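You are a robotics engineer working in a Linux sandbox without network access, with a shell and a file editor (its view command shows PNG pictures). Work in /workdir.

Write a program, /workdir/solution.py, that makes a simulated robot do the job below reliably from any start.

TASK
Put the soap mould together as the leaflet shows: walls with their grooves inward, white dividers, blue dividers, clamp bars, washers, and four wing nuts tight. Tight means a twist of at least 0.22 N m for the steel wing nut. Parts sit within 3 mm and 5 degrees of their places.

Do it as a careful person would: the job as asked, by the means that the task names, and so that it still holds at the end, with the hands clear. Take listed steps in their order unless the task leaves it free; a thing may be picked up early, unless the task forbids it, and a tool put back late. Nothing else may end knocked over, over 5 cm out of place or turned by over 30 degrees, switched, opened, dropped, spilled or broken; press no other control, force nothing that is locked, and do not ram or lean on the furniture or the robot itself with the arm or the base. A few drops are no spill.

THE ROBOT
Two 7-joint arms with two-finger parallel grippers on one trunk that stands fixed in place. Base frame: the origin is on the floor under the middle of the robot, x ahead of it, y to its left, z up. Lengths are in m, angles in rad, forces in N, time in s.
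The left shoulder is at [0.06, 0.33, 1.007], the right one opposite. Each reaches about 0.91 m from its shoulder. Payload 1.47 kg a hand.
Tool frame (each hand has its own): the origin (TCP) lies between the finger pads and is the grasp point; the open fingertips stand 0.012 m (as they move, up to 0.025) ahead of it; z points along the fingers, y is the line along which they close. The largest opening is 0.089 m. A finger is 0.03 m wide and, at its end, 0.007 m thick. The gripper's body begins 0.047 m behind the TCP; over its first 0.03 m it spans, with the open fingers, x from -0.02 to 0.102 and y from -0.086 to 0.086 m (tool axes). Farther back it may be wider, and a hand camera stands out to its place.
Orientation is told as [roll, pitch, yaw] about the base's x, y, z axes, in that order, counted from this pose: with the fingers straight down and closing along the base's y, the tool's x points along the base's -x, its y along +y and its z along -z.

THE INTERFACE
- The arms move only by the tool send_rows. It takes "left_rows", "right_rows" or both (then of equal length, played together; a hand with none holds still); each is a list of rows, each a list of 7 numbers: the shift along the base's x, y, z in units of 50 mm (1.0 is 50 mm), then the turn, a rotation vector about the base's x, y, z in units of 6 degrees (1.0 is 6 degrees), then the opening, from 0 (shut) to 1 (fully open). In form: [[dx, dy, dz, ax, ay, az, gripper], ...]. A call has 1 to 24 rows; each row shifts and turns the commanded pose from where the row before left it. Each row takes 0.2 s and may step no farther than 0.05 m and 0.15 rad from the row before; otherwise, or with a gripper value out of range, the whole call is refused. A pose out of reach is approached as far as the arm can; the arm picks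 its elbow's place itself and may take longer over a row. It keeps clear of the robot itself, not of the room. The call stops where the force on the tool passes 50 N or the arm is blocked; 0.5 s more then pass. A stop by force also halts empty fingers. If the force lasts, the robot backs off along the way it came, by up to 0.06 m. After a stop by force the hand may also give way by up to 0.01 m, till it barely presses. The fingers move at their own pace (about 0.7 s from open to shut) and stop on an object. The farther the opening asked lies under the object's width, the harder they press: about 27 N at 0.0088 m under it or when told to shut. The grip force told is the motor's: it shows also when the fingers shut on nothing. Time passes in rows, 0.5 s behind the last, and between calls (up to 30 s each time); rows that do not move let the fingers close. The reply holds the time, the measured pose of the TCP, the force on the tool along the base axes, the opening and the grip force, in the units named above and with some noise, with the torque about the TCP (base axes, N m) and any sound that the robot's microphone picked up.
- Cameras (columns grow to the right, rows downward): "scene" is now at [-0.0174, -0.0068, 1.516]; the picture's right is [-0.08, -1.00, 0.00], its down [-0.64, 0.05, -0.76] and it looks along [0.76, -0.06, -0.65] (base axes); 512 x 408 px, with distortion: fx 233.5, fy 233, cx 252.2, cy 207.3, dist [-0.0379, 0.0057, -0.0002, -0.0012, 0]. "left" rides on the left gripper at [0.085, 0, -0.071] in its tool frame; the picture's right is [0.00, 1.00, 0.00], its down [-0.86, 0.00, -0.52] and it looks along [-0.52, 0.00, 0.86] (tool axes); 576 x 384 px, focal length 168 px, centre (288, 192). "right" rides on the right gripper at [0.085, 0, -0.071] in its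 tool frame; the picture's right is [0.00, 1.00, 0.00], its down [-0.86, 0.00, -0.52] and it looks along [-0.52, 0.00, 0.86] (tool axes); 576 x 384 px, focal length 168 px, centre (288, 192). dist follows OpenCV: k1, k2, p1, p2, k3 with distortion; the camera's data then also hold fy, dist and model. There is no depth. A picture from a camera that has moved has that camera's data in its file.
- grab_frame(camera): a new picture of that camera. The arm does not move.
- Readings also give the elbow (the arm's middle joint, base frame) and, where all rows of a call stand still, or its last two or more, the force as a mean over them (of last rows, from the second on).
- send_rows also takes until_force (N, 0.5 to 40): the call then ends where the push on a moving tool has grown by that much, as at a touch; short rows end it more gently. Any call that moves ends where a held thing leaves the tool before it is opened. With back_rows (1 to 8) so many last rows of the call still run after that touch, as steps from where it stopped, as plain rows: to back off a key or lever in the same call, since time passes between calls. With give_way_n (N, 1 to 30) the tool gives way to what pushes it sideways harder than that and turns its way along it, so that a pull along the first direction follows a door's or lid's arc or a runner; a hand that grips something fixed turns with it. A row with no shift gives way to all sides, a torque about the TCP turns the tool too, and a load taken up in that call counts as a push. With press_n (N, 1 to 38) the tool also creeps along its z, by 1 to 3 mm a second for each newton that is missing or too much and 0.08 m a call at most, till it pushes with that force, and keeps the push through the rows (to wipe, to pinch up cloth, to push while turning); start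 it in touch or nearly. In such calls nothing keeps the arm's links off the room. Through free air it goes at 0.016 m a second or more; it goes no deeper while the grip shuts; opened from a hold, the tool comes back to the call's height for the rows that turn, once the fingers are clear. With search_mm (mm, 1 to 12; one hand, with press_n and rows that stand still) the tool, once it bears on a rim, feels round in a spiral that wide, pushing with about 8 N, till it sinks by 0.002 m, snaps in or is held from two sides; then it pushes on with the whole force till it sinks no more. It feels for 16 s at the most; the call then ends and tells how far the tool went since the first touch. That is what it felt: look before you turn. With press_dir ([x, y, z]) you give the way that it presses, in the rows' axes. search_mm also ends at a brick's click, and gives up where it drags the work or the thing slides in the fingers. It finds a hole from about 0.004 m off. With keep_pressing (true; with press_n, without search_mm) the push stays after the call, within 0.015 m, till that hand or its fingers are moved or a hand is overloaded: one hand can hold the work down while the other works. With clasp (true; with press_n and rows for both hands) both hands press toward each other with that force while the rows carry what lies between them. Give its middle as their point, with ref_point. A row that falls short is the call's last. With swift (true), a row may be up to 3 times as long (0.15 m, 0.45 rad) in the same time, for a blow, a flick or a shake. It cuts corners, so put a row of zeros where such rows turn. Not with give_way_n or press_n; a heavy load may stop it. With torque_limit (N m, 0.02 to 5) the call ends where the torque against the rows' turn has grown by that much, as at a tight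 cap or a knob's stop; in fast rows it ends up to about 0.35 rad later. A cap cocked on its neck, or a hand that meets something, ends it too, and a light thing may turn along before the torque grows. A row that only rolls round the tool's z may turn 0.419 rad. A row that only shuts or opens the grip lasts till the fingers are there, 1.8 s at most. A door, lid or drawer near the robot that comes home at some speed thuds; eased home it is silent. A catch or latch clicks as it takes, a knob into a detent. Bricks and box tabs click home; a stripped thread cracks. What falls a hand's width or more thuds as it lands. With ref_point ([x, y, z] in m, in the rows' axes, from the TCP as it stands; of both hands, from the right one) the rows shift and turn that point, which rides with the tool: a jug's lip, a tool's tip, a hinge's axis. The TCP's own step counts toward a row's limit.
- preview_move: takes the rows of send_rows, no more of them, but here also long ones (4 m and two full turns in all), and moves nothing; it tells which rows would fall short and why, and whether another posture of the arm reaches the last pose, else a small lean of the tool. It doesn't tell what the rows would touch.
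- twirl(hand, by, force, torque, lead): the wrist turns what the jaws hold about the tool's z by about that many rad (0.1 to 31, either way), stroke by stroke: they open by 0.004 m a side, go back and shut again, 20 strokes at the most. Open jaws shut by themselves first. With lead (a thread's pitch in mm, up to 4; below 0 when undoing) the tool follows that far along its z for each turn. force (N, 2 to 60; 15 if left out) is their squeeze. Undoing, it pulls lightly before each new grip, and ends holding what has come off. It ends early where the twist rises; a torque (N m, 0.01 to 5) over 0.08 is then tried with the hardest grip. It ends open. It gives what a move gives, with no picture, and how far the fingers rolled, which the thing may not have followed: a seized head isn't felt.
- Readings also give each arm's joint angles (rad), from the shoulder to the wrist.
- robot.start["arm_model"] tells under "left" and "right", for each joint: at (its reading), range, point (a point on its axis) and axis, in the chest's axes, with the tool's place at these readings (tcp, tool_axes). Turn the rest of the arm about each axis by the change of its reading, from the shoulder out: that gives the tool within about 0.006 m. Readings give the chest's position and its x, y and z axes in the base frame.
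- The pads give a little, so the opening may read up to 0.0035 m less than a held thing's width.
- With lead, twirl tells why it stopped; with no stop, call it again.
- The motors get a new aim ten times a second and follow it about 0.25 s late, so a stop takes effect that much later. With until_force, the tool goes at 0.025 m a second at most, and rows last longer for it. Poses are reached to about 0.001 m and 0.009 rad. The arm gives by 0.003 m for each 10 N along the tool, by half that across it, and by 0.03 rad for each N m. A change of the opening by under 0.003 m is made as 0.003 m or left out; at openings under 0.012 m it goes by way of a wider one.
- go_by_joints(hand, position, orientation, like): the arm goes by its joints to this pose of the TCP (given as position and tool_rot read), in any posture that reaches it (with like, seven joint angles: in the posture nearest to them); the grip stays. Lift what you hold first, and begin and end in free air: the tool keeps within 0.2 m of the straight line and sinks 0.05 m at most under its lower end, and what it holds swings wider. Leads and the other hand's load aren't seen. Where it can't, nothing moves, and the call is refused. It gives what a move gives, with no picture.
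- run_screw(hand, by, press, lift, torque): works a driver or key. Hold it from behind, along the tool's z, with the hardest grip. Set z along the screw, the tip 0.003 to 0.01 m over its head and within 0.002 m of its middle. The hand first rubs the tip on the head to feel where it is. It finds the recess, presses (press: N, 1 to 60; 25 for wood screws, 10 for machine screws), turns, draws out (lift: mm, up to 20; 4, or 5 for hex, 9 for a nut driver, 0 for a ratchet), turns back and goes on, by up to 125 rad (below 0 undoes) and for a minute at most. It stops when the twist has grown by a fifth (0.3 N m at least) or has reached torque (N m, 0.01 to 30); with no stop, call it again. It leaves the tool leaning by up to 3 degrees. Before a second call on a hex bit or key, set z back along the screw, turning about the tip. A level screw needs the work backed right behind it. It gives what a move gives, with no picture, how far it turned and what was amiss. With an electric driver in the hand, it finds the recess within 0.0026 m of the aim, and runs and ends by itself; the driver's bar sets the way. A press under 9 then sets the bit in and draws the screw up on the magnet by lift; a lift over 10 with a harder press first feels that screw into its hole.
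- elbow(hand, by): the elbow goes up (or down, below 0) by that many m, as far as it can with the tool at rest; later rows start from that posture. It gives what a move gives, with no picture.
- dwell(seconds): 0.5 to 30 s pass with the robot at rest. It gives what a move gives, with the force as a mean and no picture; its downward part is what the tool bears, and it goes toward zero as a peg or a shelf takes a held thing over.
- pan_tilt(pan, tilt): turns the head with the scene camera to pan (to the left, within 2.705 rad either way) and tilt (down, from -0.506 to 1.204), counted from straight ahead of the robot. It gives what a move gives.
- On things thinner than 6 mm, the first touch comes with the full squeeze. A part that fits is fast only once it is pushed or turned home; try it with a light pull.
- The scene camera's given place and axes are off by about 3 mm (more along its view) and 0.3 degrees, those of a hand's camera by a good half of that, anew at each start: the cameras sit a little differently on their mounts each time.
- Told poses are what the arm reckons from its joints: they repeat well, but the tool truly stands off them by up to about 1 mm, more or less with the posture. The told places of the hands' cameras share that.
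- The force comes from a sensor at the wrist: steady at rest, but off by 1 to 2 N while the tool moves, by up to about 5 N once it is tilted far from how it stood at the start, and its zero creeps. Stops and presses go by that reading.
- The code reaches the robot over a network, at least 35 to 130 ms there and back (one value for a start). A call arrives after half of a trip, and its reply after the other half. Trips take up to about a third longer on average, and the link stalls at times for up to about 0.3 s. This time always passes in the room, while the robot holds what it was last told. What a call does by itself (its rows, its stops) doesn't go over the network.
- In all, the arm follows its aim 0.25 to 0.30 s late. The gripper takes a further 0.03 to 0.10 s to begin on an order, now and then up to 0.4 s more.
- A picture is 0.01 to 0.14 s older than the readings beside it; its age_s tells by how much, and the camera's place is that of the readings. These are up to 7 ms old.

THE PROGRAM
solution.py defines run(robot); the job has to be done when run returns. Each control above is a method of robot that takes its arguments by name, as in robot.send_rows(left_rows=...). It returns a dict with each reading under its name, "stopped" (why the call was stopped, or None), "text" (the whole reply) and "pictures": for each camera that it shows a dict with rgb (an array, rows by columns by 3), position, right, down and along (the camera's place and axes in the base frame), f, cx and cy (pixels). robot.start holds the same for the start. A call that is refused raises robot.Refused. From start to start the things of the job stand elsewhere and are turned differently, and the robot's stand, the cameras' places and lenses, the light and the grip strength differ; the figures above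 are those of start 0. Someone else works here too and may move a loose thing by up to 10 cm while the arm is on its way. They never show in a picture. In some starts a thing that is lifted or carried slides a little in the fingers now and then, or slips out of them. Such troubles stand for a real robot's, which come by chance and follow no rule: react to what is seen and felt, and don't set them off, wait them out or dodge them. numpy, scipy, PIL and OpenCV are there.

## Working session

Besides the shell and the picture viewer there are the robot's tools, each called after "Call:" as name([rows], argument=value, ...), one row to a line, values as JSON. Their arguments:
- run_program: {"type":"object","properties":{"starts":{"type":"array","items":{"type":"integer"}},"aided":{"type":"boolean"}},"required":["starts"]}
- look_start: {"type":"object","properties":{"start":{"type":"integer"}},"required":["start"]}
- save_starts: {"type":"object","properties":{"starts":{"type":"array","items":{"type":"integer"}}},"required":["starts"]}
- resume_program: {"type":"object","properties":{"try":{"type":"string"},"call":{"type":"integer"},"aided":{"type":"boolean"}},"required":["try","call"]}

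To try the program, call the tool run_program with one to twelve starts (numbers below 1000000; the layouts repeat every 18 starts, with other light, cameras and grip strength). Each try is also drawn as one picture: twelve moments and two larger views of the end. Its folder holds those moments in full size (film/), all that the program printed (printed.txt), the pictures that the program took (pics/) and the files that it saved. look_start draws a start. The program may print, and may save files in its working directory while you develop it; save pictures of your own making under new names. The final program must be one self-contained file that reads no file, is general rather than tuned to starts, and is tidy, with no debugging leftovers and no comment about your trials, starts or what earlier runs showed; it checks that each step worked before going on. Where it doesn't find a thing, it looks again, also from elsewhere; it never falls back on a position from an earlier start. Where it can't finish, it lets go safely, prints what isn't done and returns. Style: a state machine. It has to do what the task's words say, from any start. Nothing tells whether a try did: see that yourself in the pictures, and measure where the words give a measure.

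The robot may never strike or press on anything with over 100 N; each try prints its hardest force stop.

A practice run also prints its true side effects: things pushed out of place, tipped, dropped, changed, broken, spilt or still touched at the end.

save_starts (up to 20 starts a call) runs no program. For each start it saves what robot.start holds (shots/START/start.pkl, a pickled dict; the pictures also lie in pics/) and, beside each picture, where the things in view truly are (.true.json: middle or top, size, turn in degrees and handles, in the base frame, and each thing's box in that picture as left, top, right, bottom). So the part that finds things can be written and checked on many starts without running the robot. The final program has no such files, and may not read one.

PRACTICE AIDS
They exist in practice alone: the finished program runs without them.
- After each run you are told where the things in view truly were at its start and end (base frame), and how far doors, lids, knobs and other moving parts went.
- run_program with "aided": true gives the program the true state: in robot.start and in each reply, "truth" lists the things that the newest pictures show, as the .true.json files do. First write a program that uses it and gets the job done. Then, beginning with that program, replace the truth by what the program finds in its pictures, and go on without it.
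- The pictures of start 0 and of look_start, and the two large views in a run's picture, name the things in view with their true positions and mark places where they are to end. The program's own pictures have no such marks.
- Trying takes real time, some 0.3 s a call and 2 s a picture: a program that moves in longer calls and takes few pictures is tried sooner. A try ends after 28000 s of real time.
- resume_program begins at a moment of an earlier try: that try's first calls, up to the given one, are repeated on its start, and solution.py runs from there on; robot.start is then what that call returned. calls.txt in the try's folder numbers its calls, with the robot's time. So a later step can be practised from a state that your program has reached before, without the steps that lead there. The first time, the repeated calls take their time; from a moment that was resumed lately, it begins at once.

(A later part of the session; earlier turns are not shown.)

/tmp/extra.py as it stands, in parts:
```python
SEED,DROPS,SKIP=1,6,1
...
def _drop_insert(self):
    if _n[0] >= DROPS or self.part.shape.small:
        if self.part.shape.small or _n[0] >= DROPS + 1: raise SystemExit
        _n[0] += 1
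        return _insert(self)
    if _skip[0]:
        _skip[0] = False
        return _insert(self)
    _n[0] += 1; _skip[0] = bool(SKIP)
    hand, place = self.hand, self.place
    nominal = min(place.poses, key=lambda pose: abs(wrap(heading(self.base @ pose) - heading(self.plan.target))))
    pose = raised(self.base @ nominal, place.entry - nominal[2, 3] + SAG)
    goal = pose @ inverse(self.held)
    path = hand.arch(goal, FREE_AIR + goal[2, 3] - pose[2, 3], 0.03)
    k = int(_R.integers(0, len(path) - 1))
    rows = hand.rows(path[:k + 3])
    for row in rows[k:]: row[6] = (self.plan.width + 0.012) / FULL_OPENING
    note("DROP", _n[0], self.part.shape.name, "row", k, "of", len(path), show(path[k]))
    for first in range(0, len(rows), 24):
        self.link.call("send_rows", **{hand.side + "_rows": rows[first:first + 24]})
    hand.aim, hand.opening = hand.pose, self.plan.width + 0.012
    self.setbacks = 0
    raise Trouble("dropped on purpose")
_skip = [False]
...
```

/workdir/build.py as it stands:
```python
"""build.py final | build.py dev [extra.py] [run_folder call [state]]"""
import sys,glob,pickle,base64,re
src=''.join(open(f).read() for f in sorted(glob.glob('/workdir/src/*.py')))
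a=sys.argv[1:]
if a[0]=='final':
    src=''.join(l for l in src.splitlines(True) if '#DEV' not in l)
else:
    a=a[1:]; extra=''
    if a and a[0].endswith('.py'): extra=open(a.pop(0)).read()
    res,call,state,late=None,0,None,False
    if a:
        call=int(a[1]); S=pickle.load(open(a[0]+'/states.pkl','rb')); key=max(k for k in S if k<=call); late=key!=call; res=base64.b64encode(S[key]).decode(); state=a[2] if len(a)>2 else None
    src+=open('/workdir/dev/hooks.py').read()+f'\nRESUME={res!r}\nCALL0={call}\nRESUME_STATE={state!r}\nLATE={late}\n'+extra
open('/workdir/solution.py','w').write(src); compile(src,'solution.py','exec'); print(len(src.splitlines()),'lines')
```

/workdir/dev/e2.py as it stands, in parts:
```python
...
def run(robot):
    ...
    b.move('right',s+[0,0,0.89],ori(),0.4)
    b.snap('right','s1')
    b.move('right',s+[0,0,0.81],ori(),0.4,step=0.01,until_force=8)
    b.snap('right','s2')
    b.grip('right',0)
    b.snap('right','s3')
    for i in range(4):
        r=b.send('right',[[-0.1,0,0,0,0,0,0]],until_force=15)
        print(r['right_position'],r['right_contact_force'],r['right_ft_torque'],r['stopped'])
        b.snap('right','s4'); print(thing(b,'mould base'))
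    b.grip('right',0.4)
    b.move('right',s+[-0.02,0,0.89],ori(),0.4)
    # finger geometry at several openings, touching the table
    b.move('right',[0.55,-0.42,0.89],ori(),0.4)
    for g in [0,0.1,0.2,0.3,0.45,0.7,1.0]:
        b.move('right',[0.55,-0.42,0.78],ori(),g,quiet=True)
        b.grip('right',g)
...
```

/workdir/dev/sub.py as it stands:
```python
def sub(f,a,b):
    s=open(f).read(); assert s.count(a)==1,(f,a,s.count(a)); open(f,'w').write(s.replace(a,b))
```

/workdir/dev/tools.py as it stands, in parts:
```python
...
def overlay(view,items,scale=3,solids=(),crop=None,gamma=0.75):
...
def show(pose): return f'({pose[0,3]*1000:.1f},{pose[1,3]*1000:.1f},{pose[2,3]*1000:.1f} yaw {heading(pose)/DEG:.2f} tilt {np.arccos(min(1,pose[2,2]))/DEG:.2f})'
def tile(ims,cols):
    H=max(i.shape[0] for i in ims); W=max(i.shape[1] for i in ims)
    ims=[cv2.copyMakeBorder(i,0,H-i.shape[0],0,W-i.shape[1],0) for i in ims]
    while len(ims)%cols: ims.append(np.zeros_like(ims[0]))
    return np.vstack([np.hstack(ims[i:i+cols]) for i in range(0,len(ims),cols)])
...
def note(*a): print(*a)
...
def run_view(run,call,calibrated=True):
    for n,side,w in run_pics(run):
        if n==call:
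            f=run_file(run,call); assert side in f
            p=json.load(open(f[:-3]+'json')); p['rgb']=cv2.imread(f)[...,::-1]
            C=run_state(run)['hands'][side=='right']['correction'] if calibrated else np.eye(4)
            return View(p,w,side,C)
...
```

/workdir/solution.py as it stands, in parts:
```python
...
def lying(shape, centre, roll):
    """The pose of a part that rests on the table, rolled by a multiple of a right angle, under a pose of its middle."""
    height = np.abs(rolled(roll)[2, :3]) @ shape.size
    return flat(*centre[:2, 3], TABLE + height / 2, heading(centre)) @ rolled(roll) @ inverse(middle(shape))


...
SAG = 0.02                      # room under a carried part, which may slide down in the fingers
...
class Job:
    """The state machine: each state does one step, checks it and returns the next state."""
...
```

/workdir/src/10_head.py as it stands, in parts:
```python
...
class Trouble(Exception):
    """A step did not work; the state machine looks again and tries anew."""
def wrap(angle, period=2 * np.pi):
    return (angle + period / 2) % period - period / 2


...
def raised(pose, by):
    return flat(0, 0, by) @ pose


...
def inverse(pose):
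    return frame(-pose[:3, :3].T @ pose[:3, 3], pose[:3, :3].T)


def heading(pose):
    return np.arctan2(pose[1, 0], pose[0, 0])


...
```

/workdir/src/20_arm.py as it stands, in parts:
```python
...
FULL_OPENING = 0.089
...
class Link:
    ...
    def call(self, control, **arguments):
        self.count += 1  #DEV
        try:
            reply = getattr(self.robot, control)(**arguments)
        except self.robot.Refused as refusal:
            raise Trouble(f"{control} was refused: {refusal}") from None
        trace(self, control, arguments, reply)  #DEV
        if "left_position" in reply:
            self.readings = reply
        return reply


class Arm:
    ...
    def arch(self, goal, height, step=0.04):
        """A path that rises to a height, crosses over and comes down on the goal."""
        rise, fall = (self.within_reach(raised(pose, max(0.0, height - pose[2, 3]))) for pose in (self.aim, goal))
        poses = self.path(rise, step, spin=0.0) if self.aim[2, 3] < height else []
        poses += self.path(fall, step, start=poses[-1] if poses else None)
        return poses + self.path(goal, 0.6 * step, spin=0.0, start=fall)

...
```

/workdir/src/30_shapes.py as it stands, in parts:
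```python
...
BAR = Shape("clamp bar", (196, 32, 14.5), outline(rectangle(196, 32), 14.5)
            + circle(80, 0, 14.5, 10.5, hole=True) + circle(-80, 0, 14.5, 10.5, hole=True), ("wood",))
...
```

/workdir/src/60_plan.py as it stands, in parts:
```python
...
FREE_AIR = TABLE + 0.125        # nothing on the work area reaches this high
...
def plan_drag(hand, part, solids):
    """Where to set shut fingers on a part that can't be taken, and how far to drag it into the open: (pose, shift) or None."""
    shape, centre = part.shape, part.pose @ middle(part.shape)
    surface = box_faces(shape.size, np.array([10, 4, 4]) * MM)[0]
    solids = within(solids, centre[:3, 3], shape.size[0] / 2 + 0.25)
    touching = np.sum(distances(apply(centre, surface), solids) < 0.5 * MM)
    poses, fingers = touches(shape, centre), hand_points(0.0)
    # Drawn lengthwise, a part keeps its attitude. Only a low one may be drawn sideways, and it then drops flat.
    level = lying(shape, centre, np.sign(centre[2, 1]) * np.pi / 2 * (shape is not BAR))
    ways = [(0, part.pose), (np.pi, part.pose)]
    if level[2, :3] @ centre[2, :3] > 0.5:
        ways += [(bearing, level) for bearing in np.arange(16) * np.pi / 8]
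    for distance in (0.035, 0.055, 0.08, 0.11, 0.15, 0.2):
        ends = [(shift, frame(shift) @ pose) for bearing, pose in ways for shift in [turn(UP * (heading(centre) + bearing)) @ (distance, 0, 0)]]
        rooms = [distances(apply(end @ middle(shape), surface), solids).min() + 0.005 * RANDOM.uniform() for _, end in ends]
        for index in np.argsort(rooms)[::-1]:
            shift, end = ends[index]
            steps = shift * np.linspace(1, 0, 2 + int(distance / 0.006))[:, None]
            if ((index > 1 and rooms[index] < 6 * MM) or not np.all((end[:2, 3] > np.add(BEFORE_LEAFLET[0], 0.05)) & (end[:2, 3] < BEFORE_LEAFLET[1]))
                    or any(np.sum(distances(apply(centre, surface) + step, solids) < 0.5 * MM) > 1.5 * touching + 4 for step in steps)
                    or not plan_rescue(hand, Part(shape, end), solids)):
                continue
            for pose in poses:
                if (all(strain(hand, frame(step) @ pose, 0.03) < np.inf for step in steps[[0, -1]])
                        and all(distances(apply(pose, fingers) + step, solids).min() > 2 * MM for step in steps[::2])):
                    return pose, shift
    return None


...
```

```bash
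cd /workdir && python - <<'EOF'
exec(open('dev/sub.py').read())
sub('src/60_plan.py', "level = lying(shape, centre, np.sign(centre[2, 1]) * np.pi / 2 * (shape is not BAR))", "level = lying(shape, centre, 0.0 if shape is BAR else np.copysign(np.pi / 2, centre[2, 1]))")
EOF
cat > dev/drop.py <<'EOF'
# dev only: lets go of some carried large parts at a random point of their way; stops at the first small part
_insert = Job.insert
_dropped = set()
def _drop_insert(self):
    if self.part.shape.small: raise SystemExit
    index = self.places.index(self.place)
    R = np.random.default_rng([SEED, index, _seed[0]])
    if index in _dropped or R.uniform() > SHARE or index < FIRST:
        return _insert(self)
    _dropped.add(index)
    hand, place = self.hand, self.place
    nominal = min(place.poses, key=lambda pose: abs(wrap(heading(self.base @ pose) - heading(self.plan.target))))
    pose = raised(self.base @ nominal, place.entry - nominal[2, 3] + SAG)
    goal = pose @ inverse(self.held)
    path = hand.arch(goal, FREE_AIR + goal[2, 3] - pose[2, 3], 0.03)
    k = int(R.integers(0, len(path) - 1))
    rows = hand.rows(path[:k + 3])
    for row in rows[k:]: row[6] = (self.plan.width + 0.012) / FULL_OPENING
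    note("DROP", self.place.name, "row", k, "of", len(path), show(path[k]))
    for first in range(0, len(rows), 24):
        self.link.call("send_rows", **{hand.side + "_rows": rows[first:first + 24]})
    hand.aim, hand.opening = hand.pose, self.plan.width + 0.012
    raise Trouble("dropped on purpose")
_drop_insert.__name__ = "insert"
Job.insert = _drop_insert
_seed = [0]
def run(robot):
    _seed[0] = int(abs(robot.start["left_position"][0] * 1e4 + robot.start["right_position"][1] * 1e6))
    try: Job(robot).run()
    except SystemExit: print("stopped at the first small part")
EOF
cat > mkdrop <<'EOF'
#!/bin/bash
# mkdrop SEED SHARE FIRST [run call state]
(echo "SEED,SHARE,FIRST=$1,$2,$3"; cat dev/drop.py) > /tmp/extra.py; shift 3; python build.py dev /tmp/extra.py "$@"
EOF
./mkdrop 1 0.4 0; grep -h "slipped\|TROUBLE" runs/019*/log.txt runs/020*/log.txt | head -60
```

```text
1879 lines
[55 127s] TROUBLE the clamp bar is not where it was
[72 162s] TROUBLE the clamp bar did not come up
[366 738s] TROUBLE the clamp bar is not where it was
[228 435s] TROUBLE the blue divider is not where it was
[235 439s] TROUBLE the blue divider is not where it was
[375 664s] TROUBLE the far left washer does not sit right
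[181 353s] TROUBLE the white divider is not where it was
[209 417s] TROUBLE the white divider is not where it was
[259 517s] TROUBLE the white divider is not where it was
[287 581s] TROUBLE the white divider is not where it was
[317 647s] TROUBLE the white divider is not where it was
[347 713s] TROUBLE the white divider is not where it was
[377 778s] TROUBLE the white divider is not where it was
[405 844s] TROUBLE the white divider is not where it was
[437 913s] TROUBLE the white divider is not where it was
[218 413s] TROUBLE the blue divider is not where it was
[267 508s] TROUBLE the blue divider is not where it was
[312 594s] TROUBLE the blue divider is not where it was
[210 407s] TROUBLE the blue divider did not come up
[291 541s] TROUBLE the left blue divider does not go in
[343 642s] TROUBLE the blue divider is not where it was
[377 712s] TROUBLE the right arm stopped on its way: stopped in row 15 (right hand): the held thing left the tool; the commanded pose is now the measured one
[402 742s] TROUBLE no blue divider is to be seen
[429 799s] TROUBLE no blue divider is to be seen
[454 851s] TROUBLE no blue divider is to be seen
[481 908s] TROUBLE no blue divider is to be seen
[506 963s] TROUBLE no blue divider is to be seen
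[190 384s] TROUBLE the white divider did not come up
[220 450s] TROUBLE the fingers met something at the white divider
[253 520s] TROUBLE the fingers met something at the white divider
[277 548s] TROUBLE there is no room to set the white divider aside
[304 610s] TROUBLE there is no room to set the white divider aside
[329 668s] TROUBLE there is no room to set the white divider aside
[356 730s] TROUBLE there is no room to set the white divider aside
[118 248s] TROUBLE the left arm stopped on its way: stopped in row 4 (left hand): the held thing left the tool; the commanded pose is now the measured one
[143 276s] TROUBLE no long wall is to be seen
[170 338s] TROUBLE no long wall is to be seen
[195 396s] TROUBLE no long wall is to be seen
[222 459s] TROUBLE no long wall is to be seen
[247 519s] TROUBLE no long wall is to be seen
[274 582s] TROUBLE no long wall is to be seen
[81 183s] TROUBLE the clamp bar is not where it was
[737 1325s] TROUBLE the mould is not where it was
[133 286s] TROUBLE the long wall did not come up
[67 157s] TROUBLE the clamp bar is not where it was
[196 447s] TROUBLE the long wall slipped out of the fingers
[339 720s] TROUBLE the blue divider is not where it was
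[371 786s] TROUBLE the right arm stopped on its way: stopped in row 1 (right hand): the held thing left the tool; the commanded pose is now the measured one
[81 179s] TROUBLE the clamp bar is not where it was
[71 158s] TROUBLE the right arm stopped on its way: stopped in row 4 (right hand): the held thing left the tool; the commanded pose is now the measured one
[340 655s] TROUBLE no clamp bar is to be seen
[366 687s] TROUBLE no clamp bar is to be seen
[393 733s] TROUBLE no clamp bar is to be seen
[418 777s] TROUBLE no clamp bar is to be seen
[445 824s] TROUBLE no clamp bar is to be seen
[470 869s] TROUBLE no clamp bar is to be seen
[497 918s] TROUBLE no clamp bar is to be seen
```

Call:
run_program(starts=[67,68,69,70], aided=true)

```text
start 67: the program ran to its end; ended at 1159 s after 520 calls; force stops 0; side effects: none; picture: runs/026_start67/film.png
truly, at the start (base frame, m): mould base middle [0.732, -0.069, 0.789], turned -88.0 degrees; long mould wall middle [0.718, 0.146, 0.762], turned -175.0 degrees; short mould wall middle [0.792, 0.279, 0.762], turned 170.0 degrees; clamp bar middle [0.505, -0.118, 0.747], turned -97.0 degrees; long mould wall middle [0.729, 0.216, 0.762], turned 175.0 degrees; short mould wall middle [0.817, 0.354, 0.762], turned 175.0 degrees; clamp bar middle [0.569, -0.093, 0.747], turned -88.0 degrees; long white divider middle [0.773, -0.283, 0.775], turned -18.0 degrees; long white divider middle [0.76, -0.321, 0.775], turned -18.0 degrees; short blue divider middle [0.748, -0.36, 0.775], turned -18.0 degrees; short blue divider middle [0.736, -0.398, 0.775], turned -18.0 degrees; short blue divider middle [0.724, -0.436, 0.775], turned -18.0 degrees; thick washer middle [0.578, 0.392, 0.752], turned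 -96.0 degrees; thick washer middle [0.636, 0.386, 0.752], turned -96.0 degrees; thick washer middle [0.572, 0.332, 0.752], turned -96.0 degrees; thick washer middle [0.63, 0.326, 0.752], turned -96.0 degrees
truly, at the end (base frame, m): mould base middle [0.524, -0.01, 0.789], turned -91.0 degrees; long mould wall middle [0.605, -0.01, 0.782], turned 89.0 degrees; short mould wall middle [0.762, 0.105, 0.746], turned 102.0 degrees; clamp bar middle [0.581, -0.571, 0.747], turned 90.0 degrees; long mould wall middle [0.444, -0.01, 0.782], turned -90.0 degrees; short mould wall middle [0.817, 0.354, 0.762], turned 175.0 degrees; clamp bar middle [0.5, -0.549, 0.747], turned 90.0 degrees; long white divider middle [0.773, -0.283, 0.775], turned -18.0 degrees; long white divider middle [0.76, -0.321, 0.775], turned -18.0 degrees; short blue divider middle [0.748, -0.36, 0.775], turned -18.0 degrees; short blue divider middle [0.736, -0.398, 0.775], turned -18.0 degrees; short blue divider middle [0.724, -0.436, 0.775], turned -18.0 degrees; thick washer middle [0.578, 0.392, 0.752], turned -96.0 degrees; thick washer middle [0.636, 0.386, 0.752], turned -96.0 degrees; thick washer middle [0.572, 0.332, 0.752], turned -96.0 degrees; thick washer middle [0.63, 0.326, 0.752], turned -96.0 degrees
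Setback: dropped on purpose.
Setback: dropped on purpose.
Setback: the short wall is not where it was.
Setback: the short wall is not where it was.
Setback: the short wall is not where it was.
Setback: the short wall is not where it was.
Not done: right short wall, left short wall, far white divider, near white divider, middle blue divider, left blue divider, right blue divider, left clamp bar, right clamp bar, far right washer, far left washer, near right washer, near left washer, far right wing nut, far left wing nut, near right wing nut, near left wing nut.

start 68: the program ran to its end; ended at 839 s after 357 calls; force stops 0; side effects: none; picture: runs/026_start68/film.png
truly, at the start (base frame, m): mould base middle [0.746, -0.031, 0.789], turned -88.0 degrees; long mould wall middle [0.689, 0.165, 0.762], turned 176.0 degrees; short mould wall middle [0.725, 0.275, 0.762], turned -174.0 degrees; clamp bar middle [0.498, -0.099, 0.747], turned -106.0 degrees; long mould wall middle [0.719, 0.22, 0.762], turned -179.0 degrees; short mould wall middle [0.854, 0.347, 0.762], turned -158.0 degrees; clamp bar middle [0.596, -0.051, 0.747], turned -88.0 degrees; long white divider middle [0.746, -0.238, 0.775], turned 3.0 degrees; long white divider middle [0.748, -0.278, 0.775], turned 3.0 degrees; short blue divider middle [0.749, -0.318, 0.775], turned 3.0 degrees; short blue divider middle [0.751, -0.358, 0.775], turned 3.0 degrees; short blue divider middle [0.753, -0.398, 0.775], turned 3.0 degrees; thick washer middle [0.528, 0.362, 0.752], turned -66.0 degrees; thick washer middle [0.581, 0.385, 0.752], turned -66.0 degrees; thick washer middle [0.553, 0.307, 0.752], turned -66.0 degrees; thick washer middle [0.606, 0.331, 0.752], turned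 -66.0 degrees
truly, at the end (base frame, m): mould base middle [0.53, -0.011, 0.789], turned -90.0 degrees; long mould wall middle [0.69, 0.168, 0.762], turned 176.0 degrees; short mould wall middle [0.725, 0.275, 0.762], turned -174.0 degrees; clamp bar middle [0.502, -0.551, 0.747], turned 90.0 degrees; long mould wall middle [0.664, 0.03, 0.773], turned 94.0 degrees; short mould wall middle [0.854, 0.347, 0.762], turned -158.0 degrees; clamp bar middle [0.582, -0.55, 0.747], turned 90.0 degrees; long white divider middle [0.746, -0.238, 0.775], turned 3.0 degrees; long white divider middle [0.748, -0.278, 0.775], turned 3.0 degrees; short blue divider middle [0.749, -0.318, 0.775], turned 3.0 degrees; short blue divider middle [0.751, -0.358, 0.775], turned 3.0 degrees; short blue divider middle [0.753, -0.398, 0.775], turned 3.0 degrees; thick washer middle [0.528, 0.362, 0.752], turned -66.0 degrees; thick washer middle [0.581, 0.385, 0.752], turned -66.0 degrees; thick washer middle [0.553, 0.307, 0.752], turned -66.0 degrees; thick washer middle [0.606, 0.331, 0.752], turned -66.0 degrees
Setback: dropped on purpose.
Setback: the long wall is not where it was.
Setback: the long wall did not come up.
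Setback: the long wall is not where it was.
Setback: the long wall is not where it was.
Not done: far long wall, near long wall, right short wall, left short wall, far white divider, near white divider, middle blue divider, left blue divider, right blue divider, left clamp bar, right clamp bar, far right washer, far left washer, near right washer, near left washer, far right wing nut, far left wing nut, near right wing nut, near left wing nut.

start 69: the program ran to its end; ended at 932 s after 411 calls; force stops 0; side effects: none; picture: runs/026_start69/film.png
truly, at the start (base frame, m): mould base middle [0.769, -0.064, 0.789], turned -90.0 degrees; long mould wall middle [0.689, 0.163, 0.762], turned -174.0 degrees; short mould wall middle [0.813, 0.28, 0.762], turned -178.0 degrees; clamp bar middle [0.482, -0.024, 0.747], turned -81.0 degrees; long mould wall middle [0.664, 0.218, 0.762], turned 178.0 degrees; short mould wall middle [0.802, 0.346, 0.762], turned 171.0 degrees; clamp bar middle [0.619, -0.146, 0.747], turned -89.0 degrees; long white divider middle [0.773, -0.298, 0.775], turned -20.0 degrees; long white divider middle [0.76, -0.335, 0.775], turned -20.0 degrees; short blue divider middle [0.746, -0.373, 0.775], turned -20.0 degrees; short blue divider middle [0.732, -0.41, 0.775], turned -20.0 degrees; short blue divider middle [0.718, -0.448, 0.775], turned -20.0 degrees; thick washer middle [0.563, 0.366, 0.752], turned -104.0 degrees; thick washer middle [0.62, 0.352, 0.752], turned -104.0 degrees; thick washer middle [0.549, 0.308, 0.752], turned -104.0 degrees; thick washer middle [0.606, 0.294, 0.752], turned -104.0 degrees
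truly, at the end (base frame, m): mould base middle [0.769, -0.064, 0.789], turned -90.0 degrees; long mould wall middle [0.682, 0.428, 0.762], turned 105.0 degrees; short mould wall middle [0.813, 0.28, 0.762], turned -178.0 degrees; clamp bar middle [0.482, -0.024, 0.747], turned -81.0 degrees; long mould wall middle [0.541, 0.491, 0.762], turned -120.0 degrees; short mould wall middle [0.802, 0.346, 0.762], turned 171.0 degrees; clamp bar middle [0.619, -0.146, 0.747], turned -89.0 degrees; long white divider middle [0.773, -0.298, 0.775], turned -20.0 degrees; long white divider middle [0.76, -0.335, 0.775], turned -20.0 degrees; short blue divider middle [0.746, -0.373, 0.775], turned -20.0 degrees; short blue divider middle [0.732, -0.41, 0.775], turned -20.0 degrees; short blue divider middle [0.718, -0.448, 0.775], turned -20.0 degrees; thick washer middle [0.563, 0.366, 0.752], turned -104.0 degrees; thick washer middle [0.62, 0.352, 0.752], turned -104.0 degrees; thick washer middle [0.549, 0.308, 0.752], turned -104.0 degrees; thick washer middle [0.606, 0.294, 0.752], turned -104.0 degrees
Setback: one long wall is not to be seen.
Setback: one long wall is not to be seen.
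Setback: one long wall is not to be seen.
Setback: one long wall is not to be seen.
Setback: the long wall is not where it was.
Not done: far long wall, near long wall, right short wall, left short wall, far white divider, near white divider, middle blue divider, left blue divider, right blue divider, left clamp bar, right clamp bar, far right washer, far left washer, near right washer, near left washer, far right wing nut, far left wing nut, near right wing nut, near left wing nut.

start 70: the program ran to its end; ended at 1047 s after 490 calls; force stops 0; side effects: none; picture: runs/026_start70/film.png
truly, at the start (base frame, m): mould base middle [0.774, -0.055, 0.789], turned -82.0 degrees; long mould wall middle [0.679, 0.144, 0.762], turned -178.0 degrees; short mould wall middle [0.716, 0.274, 0.762], turned 173.0 degrees; clamp bar middle [0.483, -0.009, 0.747], turned -79.0 degrees; long mould wall middle [0.729, 0.211, 0.762], turned -177.0 degrees; short mould wall middle [0.733, 0.366, 0.762], turned -172.0 degrees; clamp bar middle [0.58, -0.022, 0.747], turned -92.0 degrees; long white divider middle [0.749, -0.285, 0.775], turned 11.0 degrees; long white divider middle [0.757, -0.324, 0.775], turned 11.0 degrees; short blue divider middle [0.765, -0.363, 0.775], turned 11.0 degrees; short blue divider middle [0.772, -0.403, 0.775], turned 11.0 degrees; short blue divider middle [0.78, -0.442, 0.775], turned 11.0 degrees; thick washer middle [0.486, 0.264, 0.752], turned -82.0 degrees; thick washer middle [0.544, 0.272, 0.752], turned -82.0 degrees; thick washer middle [0.494, 0.204, 0.752], turned -82.0 degrees; thick washer middle [0.552, 0.212, 0.752], turned -82.0 degrees
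truly, at the end (base frame, m): mould base middle [0.527, -0.003, 0.789], turned -90.0 degrees; long mould wall middle [0.448, -0.003, 0.782], turned -90.0 degrees; short mould wall middle [0.53, -0.103, 0.782], turned 0.0 degrees; clamp bar middle [0.581, -0.491, 0.747], turned 90.0 degrees; long mould wall middle [0.608, -0.003, 0.782], turned 90.0 degrees; short mould wall middle [0.529, 0.097, 0.782], turned -180.0 degrees; clamp bar middle [0.5, -0.468, 0.747], turned 90.0 degrees; long white divider middle [0.553, -0.003, 0.787], turned 90.0 degrees; long white divider middle [0.451, 0.039, 0.807], turned -22.0 degrees; short blue divider middle [0.765, -0.364, 0.775], turned 11.0 degrees; short blue divider middle [0.772, -0.403, 0.775], turned 11.0 degrees; short blue divider middle [0.78, -0.442, 0.775], turned 11.0 degrees; thick washer middle [0.486, 0.264, 0.752], turned -82.0 degrees; thick washer middle [0.544, 0.272, 0.752], turned -82.0 degrees; thick washer middle [0.494, 0.204, 0.752], turned -82.0 degrees; thick washer middle [0.552, 0.212, 0.752], turned -82.0 degrees
Setback: dropped on purpose.
Setback: the white divider is not where it was.
Setback: the white divider slipped out of the fingers.
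Setback: one white divider is not to be seen.
Setback: one white divider is not to be seen.
Setback: one white divider is not to be seen.
Setback: one white divider is not to be seen.
Setback: one white divider is not to be seen.
Setback: one white divider is not to be seen.
Not done: near white divider, middle blue divider, left blue divider, right blue divider, left clamp bar, right clamp bar, far right washer, far left washer, near right washer, near left washer, far right wing nut, far left wing nut, near right wing nut, near left wing nut.
```

```bash
cd /workdir; grep -v ' pic ' runs/026_start69/log.txt | cut -c1-260 | head -70
```

```text
[0 0s] STATE begin
[1 2s] STATE survey
[5 15s] untwist right [0.724, -0.349, -0.953, 2.229, -0.316, 1.141, -0.063] [-0.311, -0.194, -0.012, 2.243, -0.003, 1.091, -0.321] <-0.0,0.3,0.6 r -0.0,0.1,-0.05>
[27 38s]    seeds 6
[27 38s] survey (769.5,-67.8,740.0 -89.99) m=0.39 n=583
[27 38s] STATE adjust_cameras
[30 49s] untwist left [0.75, -0.361, -0.976, 2.227, -0.323, 1.147, -0.059] [-0.316, -0.194, -0.003, 2.239, -0.002, 1.096, -0.323] <0.3,0.4,-0.0 r 0.1,0.0,0.18>
[38 65s] calibrated left <2.0,-1.7,4.3 r 0.1,-0.2,-0.22> 0.98
[41 71s] untwist right [0.36, -0.239, -0.637, 2.236, -0.155, 1.108, -0.197] [-0.305, -0.19, -0.016, 2.238, 0.0, 1.098, -0.325] <0.0,-0.1,0.4 r 0.1,-0.1,-0.06>
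[49 86s] calibrated right <0.4,0.4,-3.6 r -0.2,-0.1,-0.03> 0.98
[49 86s] STATE take_stock
[49 86s] mould (768.4,-64.2,740.0 -90.02) moved <-3.6,-1.1,0.0 r 0.0,0.0,-0.03>  m=0.98 n=574
[49 86s] mould (769.2,-63.4,740.0 -89.96) moved <-0.8,0.8,0.0 r 0.0,0.0,0.06>  m=1.00 n=706
[49 86s] found long wall 1 of 2 ['(689.5,163.3,740.0 -174.20) m=0.54 n=1032']
[49 86s] found clamp bar 2 of 2 ['(618.8,-146.0,740.0 91.50) m=0.87 n=817', '(482.4,-23.9,740.0 99.39) m=0.84 n=747']
[49 86s] found short wall 1 of 2 ['(812.8,280.8,740.0 -178.00) m=0.60 n=296']
[49 86s] found board 2 of 2 ['(522.4,-319.9,740.0 89.61) m=0.65 n=543', '(585.1,329.9,740.0 76.17) m=0.60 n=615']
[49 86s] found white divider 2 of 2 ['(773.2,-297.9,748.0 159.55) m=0.84 n=373', '(759.4,-335.2,748.0 159.66) m=0.83 n=351']
[49 86s] found blue divider 3 of 3 ['(731.4,-410.1,748.0 159.53) m=0.95 n=182', '(718.1,-447.9,748.0 159.48) m=0.93 n=172', '(745.3,-372.5,748.0 159.68) m=0.80 n=201']
[49 86s] found washer 4 of 4 ['(605.9,294.3,748.0 -0.00) m=0.85 n=261', '(549.6,307.9,748.0 -0.00) m=0.84 n=288', '(620.1,352.6,748.0 -0.00) m=0.84 n=252', '(563.7,366.4,748.0 -0.00) m=0.84 n=252']
[49 86s] found wing nut 4 of 4 ['(550.5,-350.6,748.0 134.00) m=0.94 n=311', '(550.9,-290.7,748.0 134.00) m=0.92 n=328', '(492.7,-349.9,748.0 130.00) m=0.85 n=282', '(493.0,-290.1,748.0 -46.00) m=0.85 n=242']
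[49 86s] STATE seek_fallen
[49 86s]    tries [0.65, 0.65, 0.67, 0.62, 0.63, 0.64, -0.04, -0.05, -0.09]
[49 86s]    ways [0.67, 0.66, 0.67, 0.66]
[60 130s]    tries [0.59, 0.59, 0.59, 0.26, 0.62, 0.62]
[60 130s]    ways [0.62, 0.59, 0.62, 0.59]
[60 130s] fallen long wall 0.62 (662.7,218.0,763.2 177.68) [0.0, 0.0, 1.0]
[60 130s]    truth err [-1.31, 0.05, 1.23] yaw 178.0 tilt 0 mine 0
[60 130s] STATE lift_fallen
[60 130s] rescue (662.7,218.0,740.0 177.68) [0.0, 0.0, 1.0] grip <-0.0,0.0,44.0 r 0.0,180.0,0.00> 1 0.02 0.04
[63 152s]   reached <0.4,-0.5,4.3 r -0.0,0.1,0.00>
[65 154s]   gripped 0.02 <0.3,-0.5,3.7 r -0.0,0.1,0.00> [-0.1, -0.4, 0.8]
[66 157s] STATE set_aside
[68 165s]   set down stopped in row 13 (left hand): the force on the tool changed by as much as was asked; the commanded pose now lies on the row's line, as far along as the tool got <-0.4,0.7,0.1 r 0.1,-0.1,-0.09> [-0.4, -0.5, -0.3]
[71 168s]   seen <-1.8,-0.1,0.0 r 0.0,0.0,-0.22>  m=0.65 n=140
[71 168s] STATE survey
[94 193s] survey (769.2,-63.6,740.0 -89.95) m=0.99 n=713
[94 193s] STATE adjust_cameras
[94 193s] STATE take_stock
[94 193s] mould (768.1,-64.1,740.0 -90.02) moved <0.5,-1.1,0.0 r 0.0,0.0,-0.07>  m=0.97 n=574
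[94 193s] mould (769.2,-63.6,740.0 -89.95) moved <-0.5,1.1,0.0 r 0.0,0.0,0.07>  m=0.99 n=714
[94 193s] found long wall 1 of 2 ['(689.5,163.2,740.0 -174.23) m=0.64 n=1033']
[94 193s] found clamp bar 2 of 2 ['(618.8,-146.1,740.0 91.48) m=0.87 n=817', '(482.2,-23.9,740.0 99.40) m=0.84 n=747']
[94 193s] found short wall 1 of 2 ['(812.8,280.7,740.0 -178.05) m=0.68 n=296']
[94 193s] found board 2 of 2 ['(522.3,-319.9,740.0 89.59) m=0.62 n=539', '(584.9,329.3,740.0 76.42) m=0.61 n=615']
[94 193s] found white divider 2 of 2 ['(759.1,-335.0,748.0 159.74) m=0.86 n=353', '(772.9,-297.7,748.0 159.67) m=0.85 n=374']
[94 193s] found blue divider 3 of 3 ['(731.4,-410.1,748.0 159.70) m=0.94 n=188', '(718.1,-447.7,748.0 159.69) m=0.93 n=174', '(745.1,-372.4,748.0 159.83) m=0.92 n=204']
[94 193s] found washer 4 of 4 ['(620.1,352.5,748.0 -0.00) m=0.92 n=252', '(605.9,294.1,748.0 -0.00) m=0.92 n=259', '(549.6,307.8,748.0 -0.00) m=0.88 n=288', '(563.6,366.2,748.0 -0.00) m=0.86 n=252']
[94 193s] found wing nut 4 of 4 ['(550.8,-290.9,748.0 132.00) m=0.95 n=328', '(550.3,-350.7,748.0 134.00) m=0.94 n=307', '(492.9,-290.2,748.0 -48.00) m=0.87 n=247', '(492.6,-350.0,748.0 134.00) m=0.85 n=286']
[94 193s] STATE seek_fallen
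[94 193s]    tries [0.15, 0.14, 0.05, -0.01, 0.01, -0.08, -0.05, 0.18, -0.1]
[94 193s]    ways [0.27, 0.26, 0.27, 0.26]
[104 231s]    tries [0.28, 0.16, 0.27, 0.08, 0.18, 0.25]
[104 231s]    ways [0.29, 0.21, 0.29, 0.21]
[104 231s] fallen long wall 0.29 (850.0,-56.2,779.9 -90.52) [0.07, -0.0, 1.0]
[104 231s]    truth err [161.03, -219.25, 17.86] yaw -174.0 tilt 0 mine 4
[104 231s] TROUBLE one long wall is not to be seen
[104 231s] STATE recover
[106 246s] STATE survey
[122 262s] untwist left [0.838, -0.496, -0.635, 2.595, -0.623, 0.653, 0.648] [0.164, -0.405, 0.026, 2.628, -0.112, 0.545, 0.272] <-0.5,0.1,0.4 r -0.1,-0.0,0.06>
[131 274s] survey (768.3,-64.3,740.0 -90.01) m=0.97 n=546
[131 274s] STATE adjust_cameras
[131 274s] STATE take_stock
[131 274s] mould (768.3,-64.2,740.0 -90.00) moved <-0.0,-0.0,0.0 r 0.0,0.0,0.01>  m=0.97 n=548
[131 274s] mould (769.3,-63.3,740.0 -89.94) moved <-0.9,1.0,0.0 r 0.0,0.0,0.06>  m=0.99 n=732
[131 274s] found long wall 1 of 2 ['(689.5,163.3,740.0 -174.25) m=0.59 n=1088']
[131 274s] found clamp bar 2 of 2 ['(618.8,-146.0,740.0 91.51) m=0.87 n=751', '(482.2,-23.8,740.0 99.42) m=0.80 n=723']
[131 274s] found short wall 1 of 2 ['(812.7,280.8,740.0 -178.05) m=0.56 n=311']
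[131 274s] found board 2 of 2 ['(584.9,329.3,740.0 76.41) m=0.69 n=599', '(522.4,-320.1,740.0 89.54) m=0.62 n=537']
[131 274s] found white divider 2 of 2 ['(759.5,-335.2,748.0 159.70) m=0.87 n=338', '(773.0,-297.8,748.0 159.61) m=0.84 n=354']
```

```bash
cd /workdir && W=200 ./lg 026_start67 400 | grep -v 'hover\|  down\|mould (\|seated' | sed -n 18,200p
```

```text
[69 153s]   seen <0.3,-0.0,0.0 r 0.0,0.0,0.05>  m=0.77 n=96
[71 155s]   gripped 0.032 <0.2,-0.6,-0.5 r -0.2,0.1,-0.02> [0.0, -0.5, 0.5]
[75 168s]   set down touch@13 <0.2,-0.2,0.0 r 0.0,0.0,-0.10> [-0.1, -1.0, 0.9]
[78 171s]   seen <-0.4,-0.5,0.0 r 0.0,0.0,-0.08>  m=0.79 n=96
[78 171s] way ['(732.8,-69.7,740.0 -87.84)', '(701.3,-20.0,740.0 -90.00)', '(523.0,-10.0,740.0 -90.00)'] [0.0, 1.0, 0.0, 0.0, 0.0, 0.0] 0.02
[78 171s] pick clamp bar (505.8,-118.6,740.0 82.82) right grip <0.0,0.0,28.0 r 180.0,-0.0,0.00> to (580.0,-570.0,740.0 -90.00) 4.3 0.045
[81 179s]   seen <1.0,0.7,0.0 r 0.0,0.0,0.13>  m=0.92 n=96
[83 181s]   seen <-0.0,-0.0,0.0 r 0.0,0.0,0.01>  m=0.89 n=96
[85 184s]   gripped 0.032 <0.1,-0.3,0.4 r 0.1,0.0,0.08> [0.0, -0.6, 0.4]
[89 196s]   set down None <1.0,1.8,0.1 r 0.1,-0.2,0.18> [-1.3, 0.6, 6.2]
[92 199s]   seen <0.4,1.4,0.0 r 0.0,0.0,0.31>  m=0.76 n=96
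[92 199s] way ['(732.8,-69.7,740.0 -87.84)', '(701.3,-20.0,740.0 -90.00)', '(523.0,-10.0,740.0 -90.00)'] [0.0, 0.0, 0.0, 0.0, 0.0, 0.0] 0.02
[104 230s] slid None [0.3, 0.7, -0.4] [1.3, -0.6, -0.6]
[109 238s] pick long wall (729.7,215.9,740.0 174.39) left grip <0.0,0.0,37.0 r 0.0,180.0,0.00> to (605.1,-11.6,759.6 89.37) 2.2 0.033
[111 240s]   seen <-0.8,1.1,0.0 r 0.0,0.0,0.03>  m=0.94 n=151
[113 242s]   seen <0.0,0.0,0.0 r 0.0,0.0,0.01>  m=0.94 n=137
[115 246s]   gripped 0.02 <-0.1,-0.3,-0.0 r -0.0,-0.1,-0.15> [-0.3, 0.0, -0.1]
[116 248s] DROP far long wall row 2 of 15 (730.3,214.9,902.0 -5.53)
[117 250s]    heard: thud
[117 250s] TROUBLE dropped on purpose
[142 278s] survey (524.6,-9.7,740.0 -90.52) m=0.93 n=674
[142 278s]    tries [1.16, 1.13, 1.13, 1.11, 1.07, 1.07]
[142 278s]    ways [1.2, 1.01, 1.2, 1.01]
[145 314s] untwist left [0.332, -0.239, -0.609, 2.239, -0.152, 1.103, -0.195] [-0.3, -0.192, -0.021, 2.238, -0.002, 1.096, -0.319] <0.2,0.1,0.1 r -0.1,-0.0,0.02>
[155 322s]    tries [1.5, 1.5, 1.5, 1.24, 1.24, 1.24]
[155 322s]    ways [1.55, 1.29, 1.55, 1.29]
[155 322s] fallen long wall 1.55 (722.1,158.6,750.7 171.37) [-0.15, -0.99, 0.02]
[155 322s]    truth err [1.09, -1.37, 0.67] yaw 171.0 tilt 90 mine 89
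[155 322s] rescue (725.5,180.9,750.0 171.37) [-0.15, -0.99, 0.0] grip <40.0,-13.9,22.5 r 0.0,127.3,127.28> 37 0.045 0.065
[158 346s]   reached <-0.1,0.3,4.4 r -0.2,0.2,0.00>
[160 349s]   gripped 0.0448 <0.0,0.4,0.9 r -0.1,0.2,-0.11> [-0.3, 0.9, -0.4]
[165 362s] untwist right [0.445, -0.264, -0.714, 2.241, -0.19, 1.107, -0.168] [-0.307, -0.194, -0.016, 2.243, 0.002, 1.091, -0.326] <0.1,0.2,0.8 r 0.2,0.2,-0.06>
[165 362s] pick long wall (556.8,-37.8,928.1 -130.52) right grip <-25.0,0.0,37.0 r 0.0,180.0,0.00> to (600.0,-710.0,740.0 180.00) 16.8 0.033
[167 365s]   seen <-0.2,0.4,0.0 r 0.0,0.0,0.22>  m=0.84 n=155
[169 367s]   seen <0.1,0.0,0.0 r 0.0,0.0,0.13>  m=0.75 n=148
[171 371s]   gripped 0.02 <-0.2,-0.5,0.8 r -0.1,-0.1,0.12> [0.7, -0.2, 0.2]
[171 371s]   forces [-1.0, 1.1, -1.3] [0.7, -0.2, 0.2]
[178 390s]   set down None <-1.1,0.6,-0.9 r -0.0,0.1,0.09> [-1.0, 0.1, 4.7]
[181 393s]   seen <-1.2,0.4,0.0 r 0.0,0.0,0.25>  m=0.84 n=155
[204 418s] survey (524.6,-10.7,740.0 -90.64) m=0.94 n=665
[207 454s] untwist left [0.469, -0.267, -0.731, 2.236, -0.202, 1.115, -0.155] [-0.309, -0.195, -0.012, 2.243, -0.003, 1.093, -0.323] <-0.1,0.3,0.2 r 0.0,0.1,0.14>
[207 454s] pick long wall (481.6,350.3,740.0 -89.95) left grip <0.0,0.0,37.0 r 0.0,180.0,0.00> to (604.9,-11.0,759.6 89.41) 5.1 0.033
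[209 458s]   seen <-0.2,0.0,0.0 r 0.0,0.0,-0.06>  m=0.93 n=151
[211 460s]   seen <0.3,-0.1,0.0 r 0.0,0.0,-0.02>  m=0.91 n=139
[213 463s]   gripped 0.02 <-0.3,-0.2,-0.3 r 0.1,0.1,-0.01> [0.0, 0.8, 0.0]
[228 493s] pick long wall (601.9,-711.2,740.0 -179.95) right grip <0.0,0.0,37.0 r 0.0,180.0,0.00> to (444.5,-9.4,759.6 -90.62) 3.0 0.033
[230 495s]   seen <0.8,-0.7,0.0 r 0.0,0.0,0.20>  m=0.90 n=151
[232 497s]   seen <-1.0,0.1,0.0 r 0.0,0.0,-0.01>  m=0.81 n=135
[234 500s]   gripped 0.02 <0.3,-0.9,-0.0 r -0.4,0.3,-0.26> [-0.1, 0.0, 0.1]
[249 531s] pick short wall (792.5,279.0,740.0 169.75) left grip <4.3,0.0,39.2 r -0.0,-170.0,-0.00> to (524.1,-109.6,759.6 -0.42) 15.1 0.025
[251 534s]   seen <-0.1,0.6,0.0 r 0.0,0.0,-0.02>  m=0.96 n=74
[253 536s]   seen <-0.7,-0.0,0.0 r 0.0,0.0,-0.13>  m=0.73 n=74
[255 540s]   gripped 0.012 <-0.5,-0.8,0.0 r -0.1,0.0,0.01> [-0.5, 0.6, -0.1]
[256 542s] DROP right short wall row 10 of 28 (694.3,137.8,904.1 -72.22)
[257 545s]    heard: thud
[257 545s] TROUBLE dropped on purpose
[280 572s] untwist right [0.892, -0.461, -1.077, 2.225, -0.435, 1.18, 0.038] [-0.309, -0.192, -0.012, 2.239, 0.0, 1.096, -0.323] <0.1,-0.0,0.6 r 0.1,-0.2,-0.12>
[284 577s] survey (524.6,-9.9,740.0 -90.42) m=0.82 n=1121
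[284 577s]    tries [1.27, 1.28, 1.28, 0.22, 0.23, 0.17]
[284 577s]    ways [1.45, 1.47, 1.45, 1.47]
[295 620s]    tries [1.69, 1.69, 1.69, 1.69, 1.66, 1.66]
[295 620s]    ways [1.68, 1.66, 1.68, 1.66]
[295 620s] fallen short wall 1.68 (758.9,104.1,746.9 102.53) [-0.98, -0.22, -0.01]
[295 620s]    truth err [0.91, -0.87, 0.85] yaw 103.0 tilt 90 mine 91
[295 620s] rescue (780.9,109.0,746.0 102.53) [-0.98, -0.22, 0.0] grip <70.0,-17.9,22.5 r 0.0,127.3,127.28> 62 0.045 0.065
[298 640s]   reached <-0.5,-1.0,4.7 r 0.0,0.0,-0.03>
[300 643s]   gripped 0.0451 <-0.3,-0.6,1.0 r 0.0,0.0,-0.03> [0.6, 0.2, -0.2]
[303 654s] pick short wall (579.1,-15.9,928.2 -130.35) right grip <0.0,0.0,37.0 r 0.0,180.0,0.00> to (660.0,-570.0,740.0 90.00) 3.0 0.025
[305 658s]   seen <-0.9,1.1,0.0 r 0.0,0.0,-0.06>  m=0.47 n=74
[305 658s] TROUBLE the short wall is not where it was
[310 675s]   set down None <-0.2,-0.0,-1.1 r -0.1,0.2,0.00> [-0.1, 0.2, 3.8]
[333 701s] untwist right [0.379, -0.248, -0.653, 2.236, -0.166, 1.112, -0.187] [-0.319, -0.194, -0.003, 2.238, 0.003, 1.101, -0.326] <-0.4,-0.6,-0.2 r 0.3,-0.1,-0.08>
[337 706s] survey (524.7,-9.9,740.0 -90.44) m=0.79 n=1163
[337 706s]    tries [1.13, 1.13, 1.13, 1.08, 1.08, 0.66, 1.16, 1.16, 1.16]
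[337 706s]    ways [1.24, 1.29, 1.24, 1.29]
[348 749s]    tries [1.67, 1.67, 1.67, 1.67, 1.64, 1.64]
[348 749s]    ways [1.67, 1.64, 1.67, 1.64]
[348 749s] fallen short wall 1.67 (761.1,104.4,747.0 101.82) [-0.98, -0.2, -0.02]
[348 749s]    truth err [1.11, -0.61, 0.99] yaw 102.0 tilt 90 mine 91
[348 749s] rescue (783.1,109.0,746.0 101.82) [-0.98, -0.2, 0.0] grip <36.1,-21.0,22.5 r 15.7,-119.3,-119.27> 62 0.045 0.065
[351 768s]   reached <1.0,-0.0,4.9 r 0.2,0.1,0.11>
[353 771s]   gripped 0.0448 <1.4,-0.3,1.3 r 0.2,0.0,0.11> [1.3, -0.1, 2.0]
[356 782s] pick short wall (559.8,-57.1,927.9 -145.42) right grip <-25.0,0.0,37.0 r 0.0,180.0,0.00> to (660.0,-570.0,740.0 90.00) 17.5 0.025
[358 786s]   seen <-0.8,0.4,0.0 r 0.0,0.0,0.12>  m=0.61 n=74
[360 788s]   seen <-0.7,1.9,0.0 r 0.0,0.0,1.50>  m=0.25 n=74
[360 788s] TROUBLE the short wall is not where it was
[365 805s]   set down None <0.2,0.1,0.7 r 0.1,0.0,-0.00> [-1.9, 0.6, 3.6]
[370 814s] untwist left [0.337, -0.243, -0.613, 2.243, -0.155, 1.101, -0.197] [-0.305, -0.194, -0.014, 2.241, -0.002, 1.093, -0.316] <0.2,0.4,0.1 r -0.0,0.0,-0.27>
[390 835s] untwist right [0.377, -0.248, -0.653, 2.238, -0.162, 1.107, -0.192] [-0.305, -0.195, -0.014, 2.243, -0.007, 1.091, -0.321] <0.3,-0.3,0.5 r -0.3,-0.0,-0.24>
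[394 840s] survey (524.4,-9.9,740.0 -90.41) m=0.82 n=1133
[394 840s]    tries [1.28, 1.28, 1.28, 1.31, 1.32, 1.32]
[394 840s]    ways [1.42, 1.45, 1.42, 1.45]
[405 882s]    tries [1.67, 1.67, 1.67, 1.49, 1.63, 1.63]
[405 882s]    ways [1.67, 1.63, 1.67, 1.63]
[405 882s] fallen short wall 1.67 (761.6,105.0,747.0 101.74) [-0.98, -0.2, -0.01]
[405 882s]    truth err [0.58, -0.98, 1.01] yaw 102.0 tilt 90 mine 91
[405 882s] rescue (783.6,109.6,746.0 101.74) [-0.98, -0.2, 0.0] grip <36.1,-21.0,22.5 r 15.7,-119.3,-119.27> 63 0.045 0.065
[408 902s]   reached <-0.1,-0.5,5.0 r 0.1,0.0,-0.24>
[410 905s]   gripped 0.0451 <0.6,-0.3,1.4 r 0.3,0.1,-0.13> [1.9, -0.4, 2.0]
[413 916s] pick short wall (560.5,-56.8,928.0 -145.82) right grip <-25.0,0.0,37.0 r 0.0,180.0,0.00> to (660.0,-570.0,740.0 90.00) 17.5 0.025
[415 920s]   seen <-1.2,0.2,0.0 r 0.0,0.0,0.20>  m=0.59 n=74
[417 922s]   seen <-0.5,0.0,0.0 r 0.0,0.0,0.14>  m=0.40 n=74
[417 922s] TROUBLE the short wall is not where it was
[422 939s]   set down None <0.8,0.2,0.5 r 0.1,-0.1,-0.23> [-1.6, 0.9, 4.1]
[445 965s] untwist right [0.37, -0.25, -0.642, 2.241, -0.171, 1.107, -0.183] [-0.307, -0.197, -0.014, 2.243, -0.005, 1.093, -0.321] <0.0,-0.0,-0.1 r -0.1,0.1,-0.16>
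[449 970s] survey (524.6,-9.9,740.0 -90.42) m=0.79 n=1166
[449 970s]    tries [1.1, 1.11, 1.1, 1.13, 1.1, 0.72, 1.31, 1.27, 1.28]
[449 970s]    ways [1.27, 1.23, 1.27, 1.23]
[452 1006s] untwist left [0.634, -0.309, -0.88, 2.229, -0.26, 1.131, -0.106] [-0.311, -0.192, -0.012, 2.238, -0.002, 1.096, -0.321] <0.4,-0.2,-0.3 r 0.1,0.0,-0.01>
[462 1016s]    tries [1.68, 1.68, 1.68, 1.68, 1.64, 1.64]
[462 1016s]    ways [1.67, 1.63, 1.67, 1.63]
[462 1016s] fallen short wall 1.67 (762.0,105.3,747.1 101.65) [-0.98, -0.2, -0.02]
[462 1016s]    truth err [0.95, -0.67, 1.09] yaw 102.0 tilt 90 mine 91
[462 1016s] rescue (784.0,109.9,746.0 101.65) [-0.98, -0.2, 0.0] grip <36.1,-21.0,22.5 r 15.7,-119.3,-119.27> 65 0.045 0.065
[465 1035s]   reached <0.3,0.2,4.4 r 0.0,0.1,-0.05>
[467 1038s]   gripped 0.0451 <1.2,0.2,0.6 r -0.1,0.2,-0.16> [-0.2, 0.4, -0.3]
[470 1050s] pick short wall (560.8,-57.6,927.4 -145.76) right grip <-25.0,0.0,37.0 r 0.0,180.0,0.00> to (660.0,-570.0,740.0 90.00) 17.5 0.025
[472 1054s]   seen <-1.0,-0.1,0.0 r 0.0,0.0,0.19>  m=0.53 n=74
[474 1056s]   seen <-0.1,-0.0,0.0 r 0.0,0.0,-0.00>  m=0.40 n=74
[474 1056s] TROUBLE the short wall is not where it was
[479 1072s]   set down None <-1.0,0.4,-0.2 r 0.0,0.0,-0.11> [-1.1, 0.4, 4.3]
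[497 1091s] untwist left [0.918, -0.398, -0.67, 2.525, -0.59, 0.628, 0.672] [0.201, -0.318, 0.03, 2.55, -0.145, 0.541, 0.342] <0.1,0.1,0.0 r -0.2,-0.2,-0.08>
[504 1101s] untwist right [0.377, -0.25, -0.653, 2.239, -0.164, 1.105, -0.187] [-0.305, -0.197, -0.012, 2.244, -0.007, 1.091, -0.314] <0.2,-0.2,-0.2 r -0.2,0.0,0.10>
[508 1106s] survey (524.6,-10.0,740.0 -90.40) m=0.84 n=1129
[508 1106s]    tries [1.24, 1.25, 1.25, 1.17, 1.3, 1.3]
[508 1106s]    ways [1.4, 1.43, 1.4, 1.43]
[519 1149s]    tries [1.68, 1.68, 1.68, 1.6, 1.64, 1.64]
[519 1149s]    ways [1.68, 1.64, 1.68, 1.64]
[519 1149s] fallen short wall 1.68 (762.8,104.4,746.9 101.54) [-0.98, -0.2, -0.03]
[519 1149s]    truth err [0.83, -0.64, 0.91] yaw 102.0 tilt 90 mine 92
```

```bash
cd /workdir && cat > /tmp/v.py <<'EOF'
exec(open('dev/tools.py').read())
ims=[]
for a in sys.argv[1:]:
    run,calls=a.split(':'); run=glob.glob('runs/'+run+'*')[0]
    for c in calls.split(','):
        v=run_view(run,int(c)); ims.append(overlay(v,[],1 if len(sys.argv)>9 else 2,gamma=0.9)[:, 100*2:476*2])
cv2.imwrite('/tmp/a.png',tile(ims,2))
EOF
grep ' pic ' runs/026_start69/log.txt | head -14 | tr '\n' ';'; python /tmp/v.py 026_start67:305,360,417 026_start69:7
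```

```text
[7 17s] pic 7 left 0.0887;[8 17s] pic 8 right 0.0887;[10 19s] pic 10 left 0.0887;[11 19s] pic 11 right 0.0887;[13 21s] pic 13 left 0.0887;[14 21s] pic 14 right 0.0887;[16 23s] pic 16 left 0.0887;[17 23s] pic 17 right 0.0887;[20 28s] pic 20 left 0.0887;[22 30s] pic 22 left 0.0887;[25 36s] pic 25 right 0.0887;[27 38s] pic 27 right 0.0887;[32 53s] pic 32 left 0.0887;[34 56s] pic 34 left 0.0887;
```

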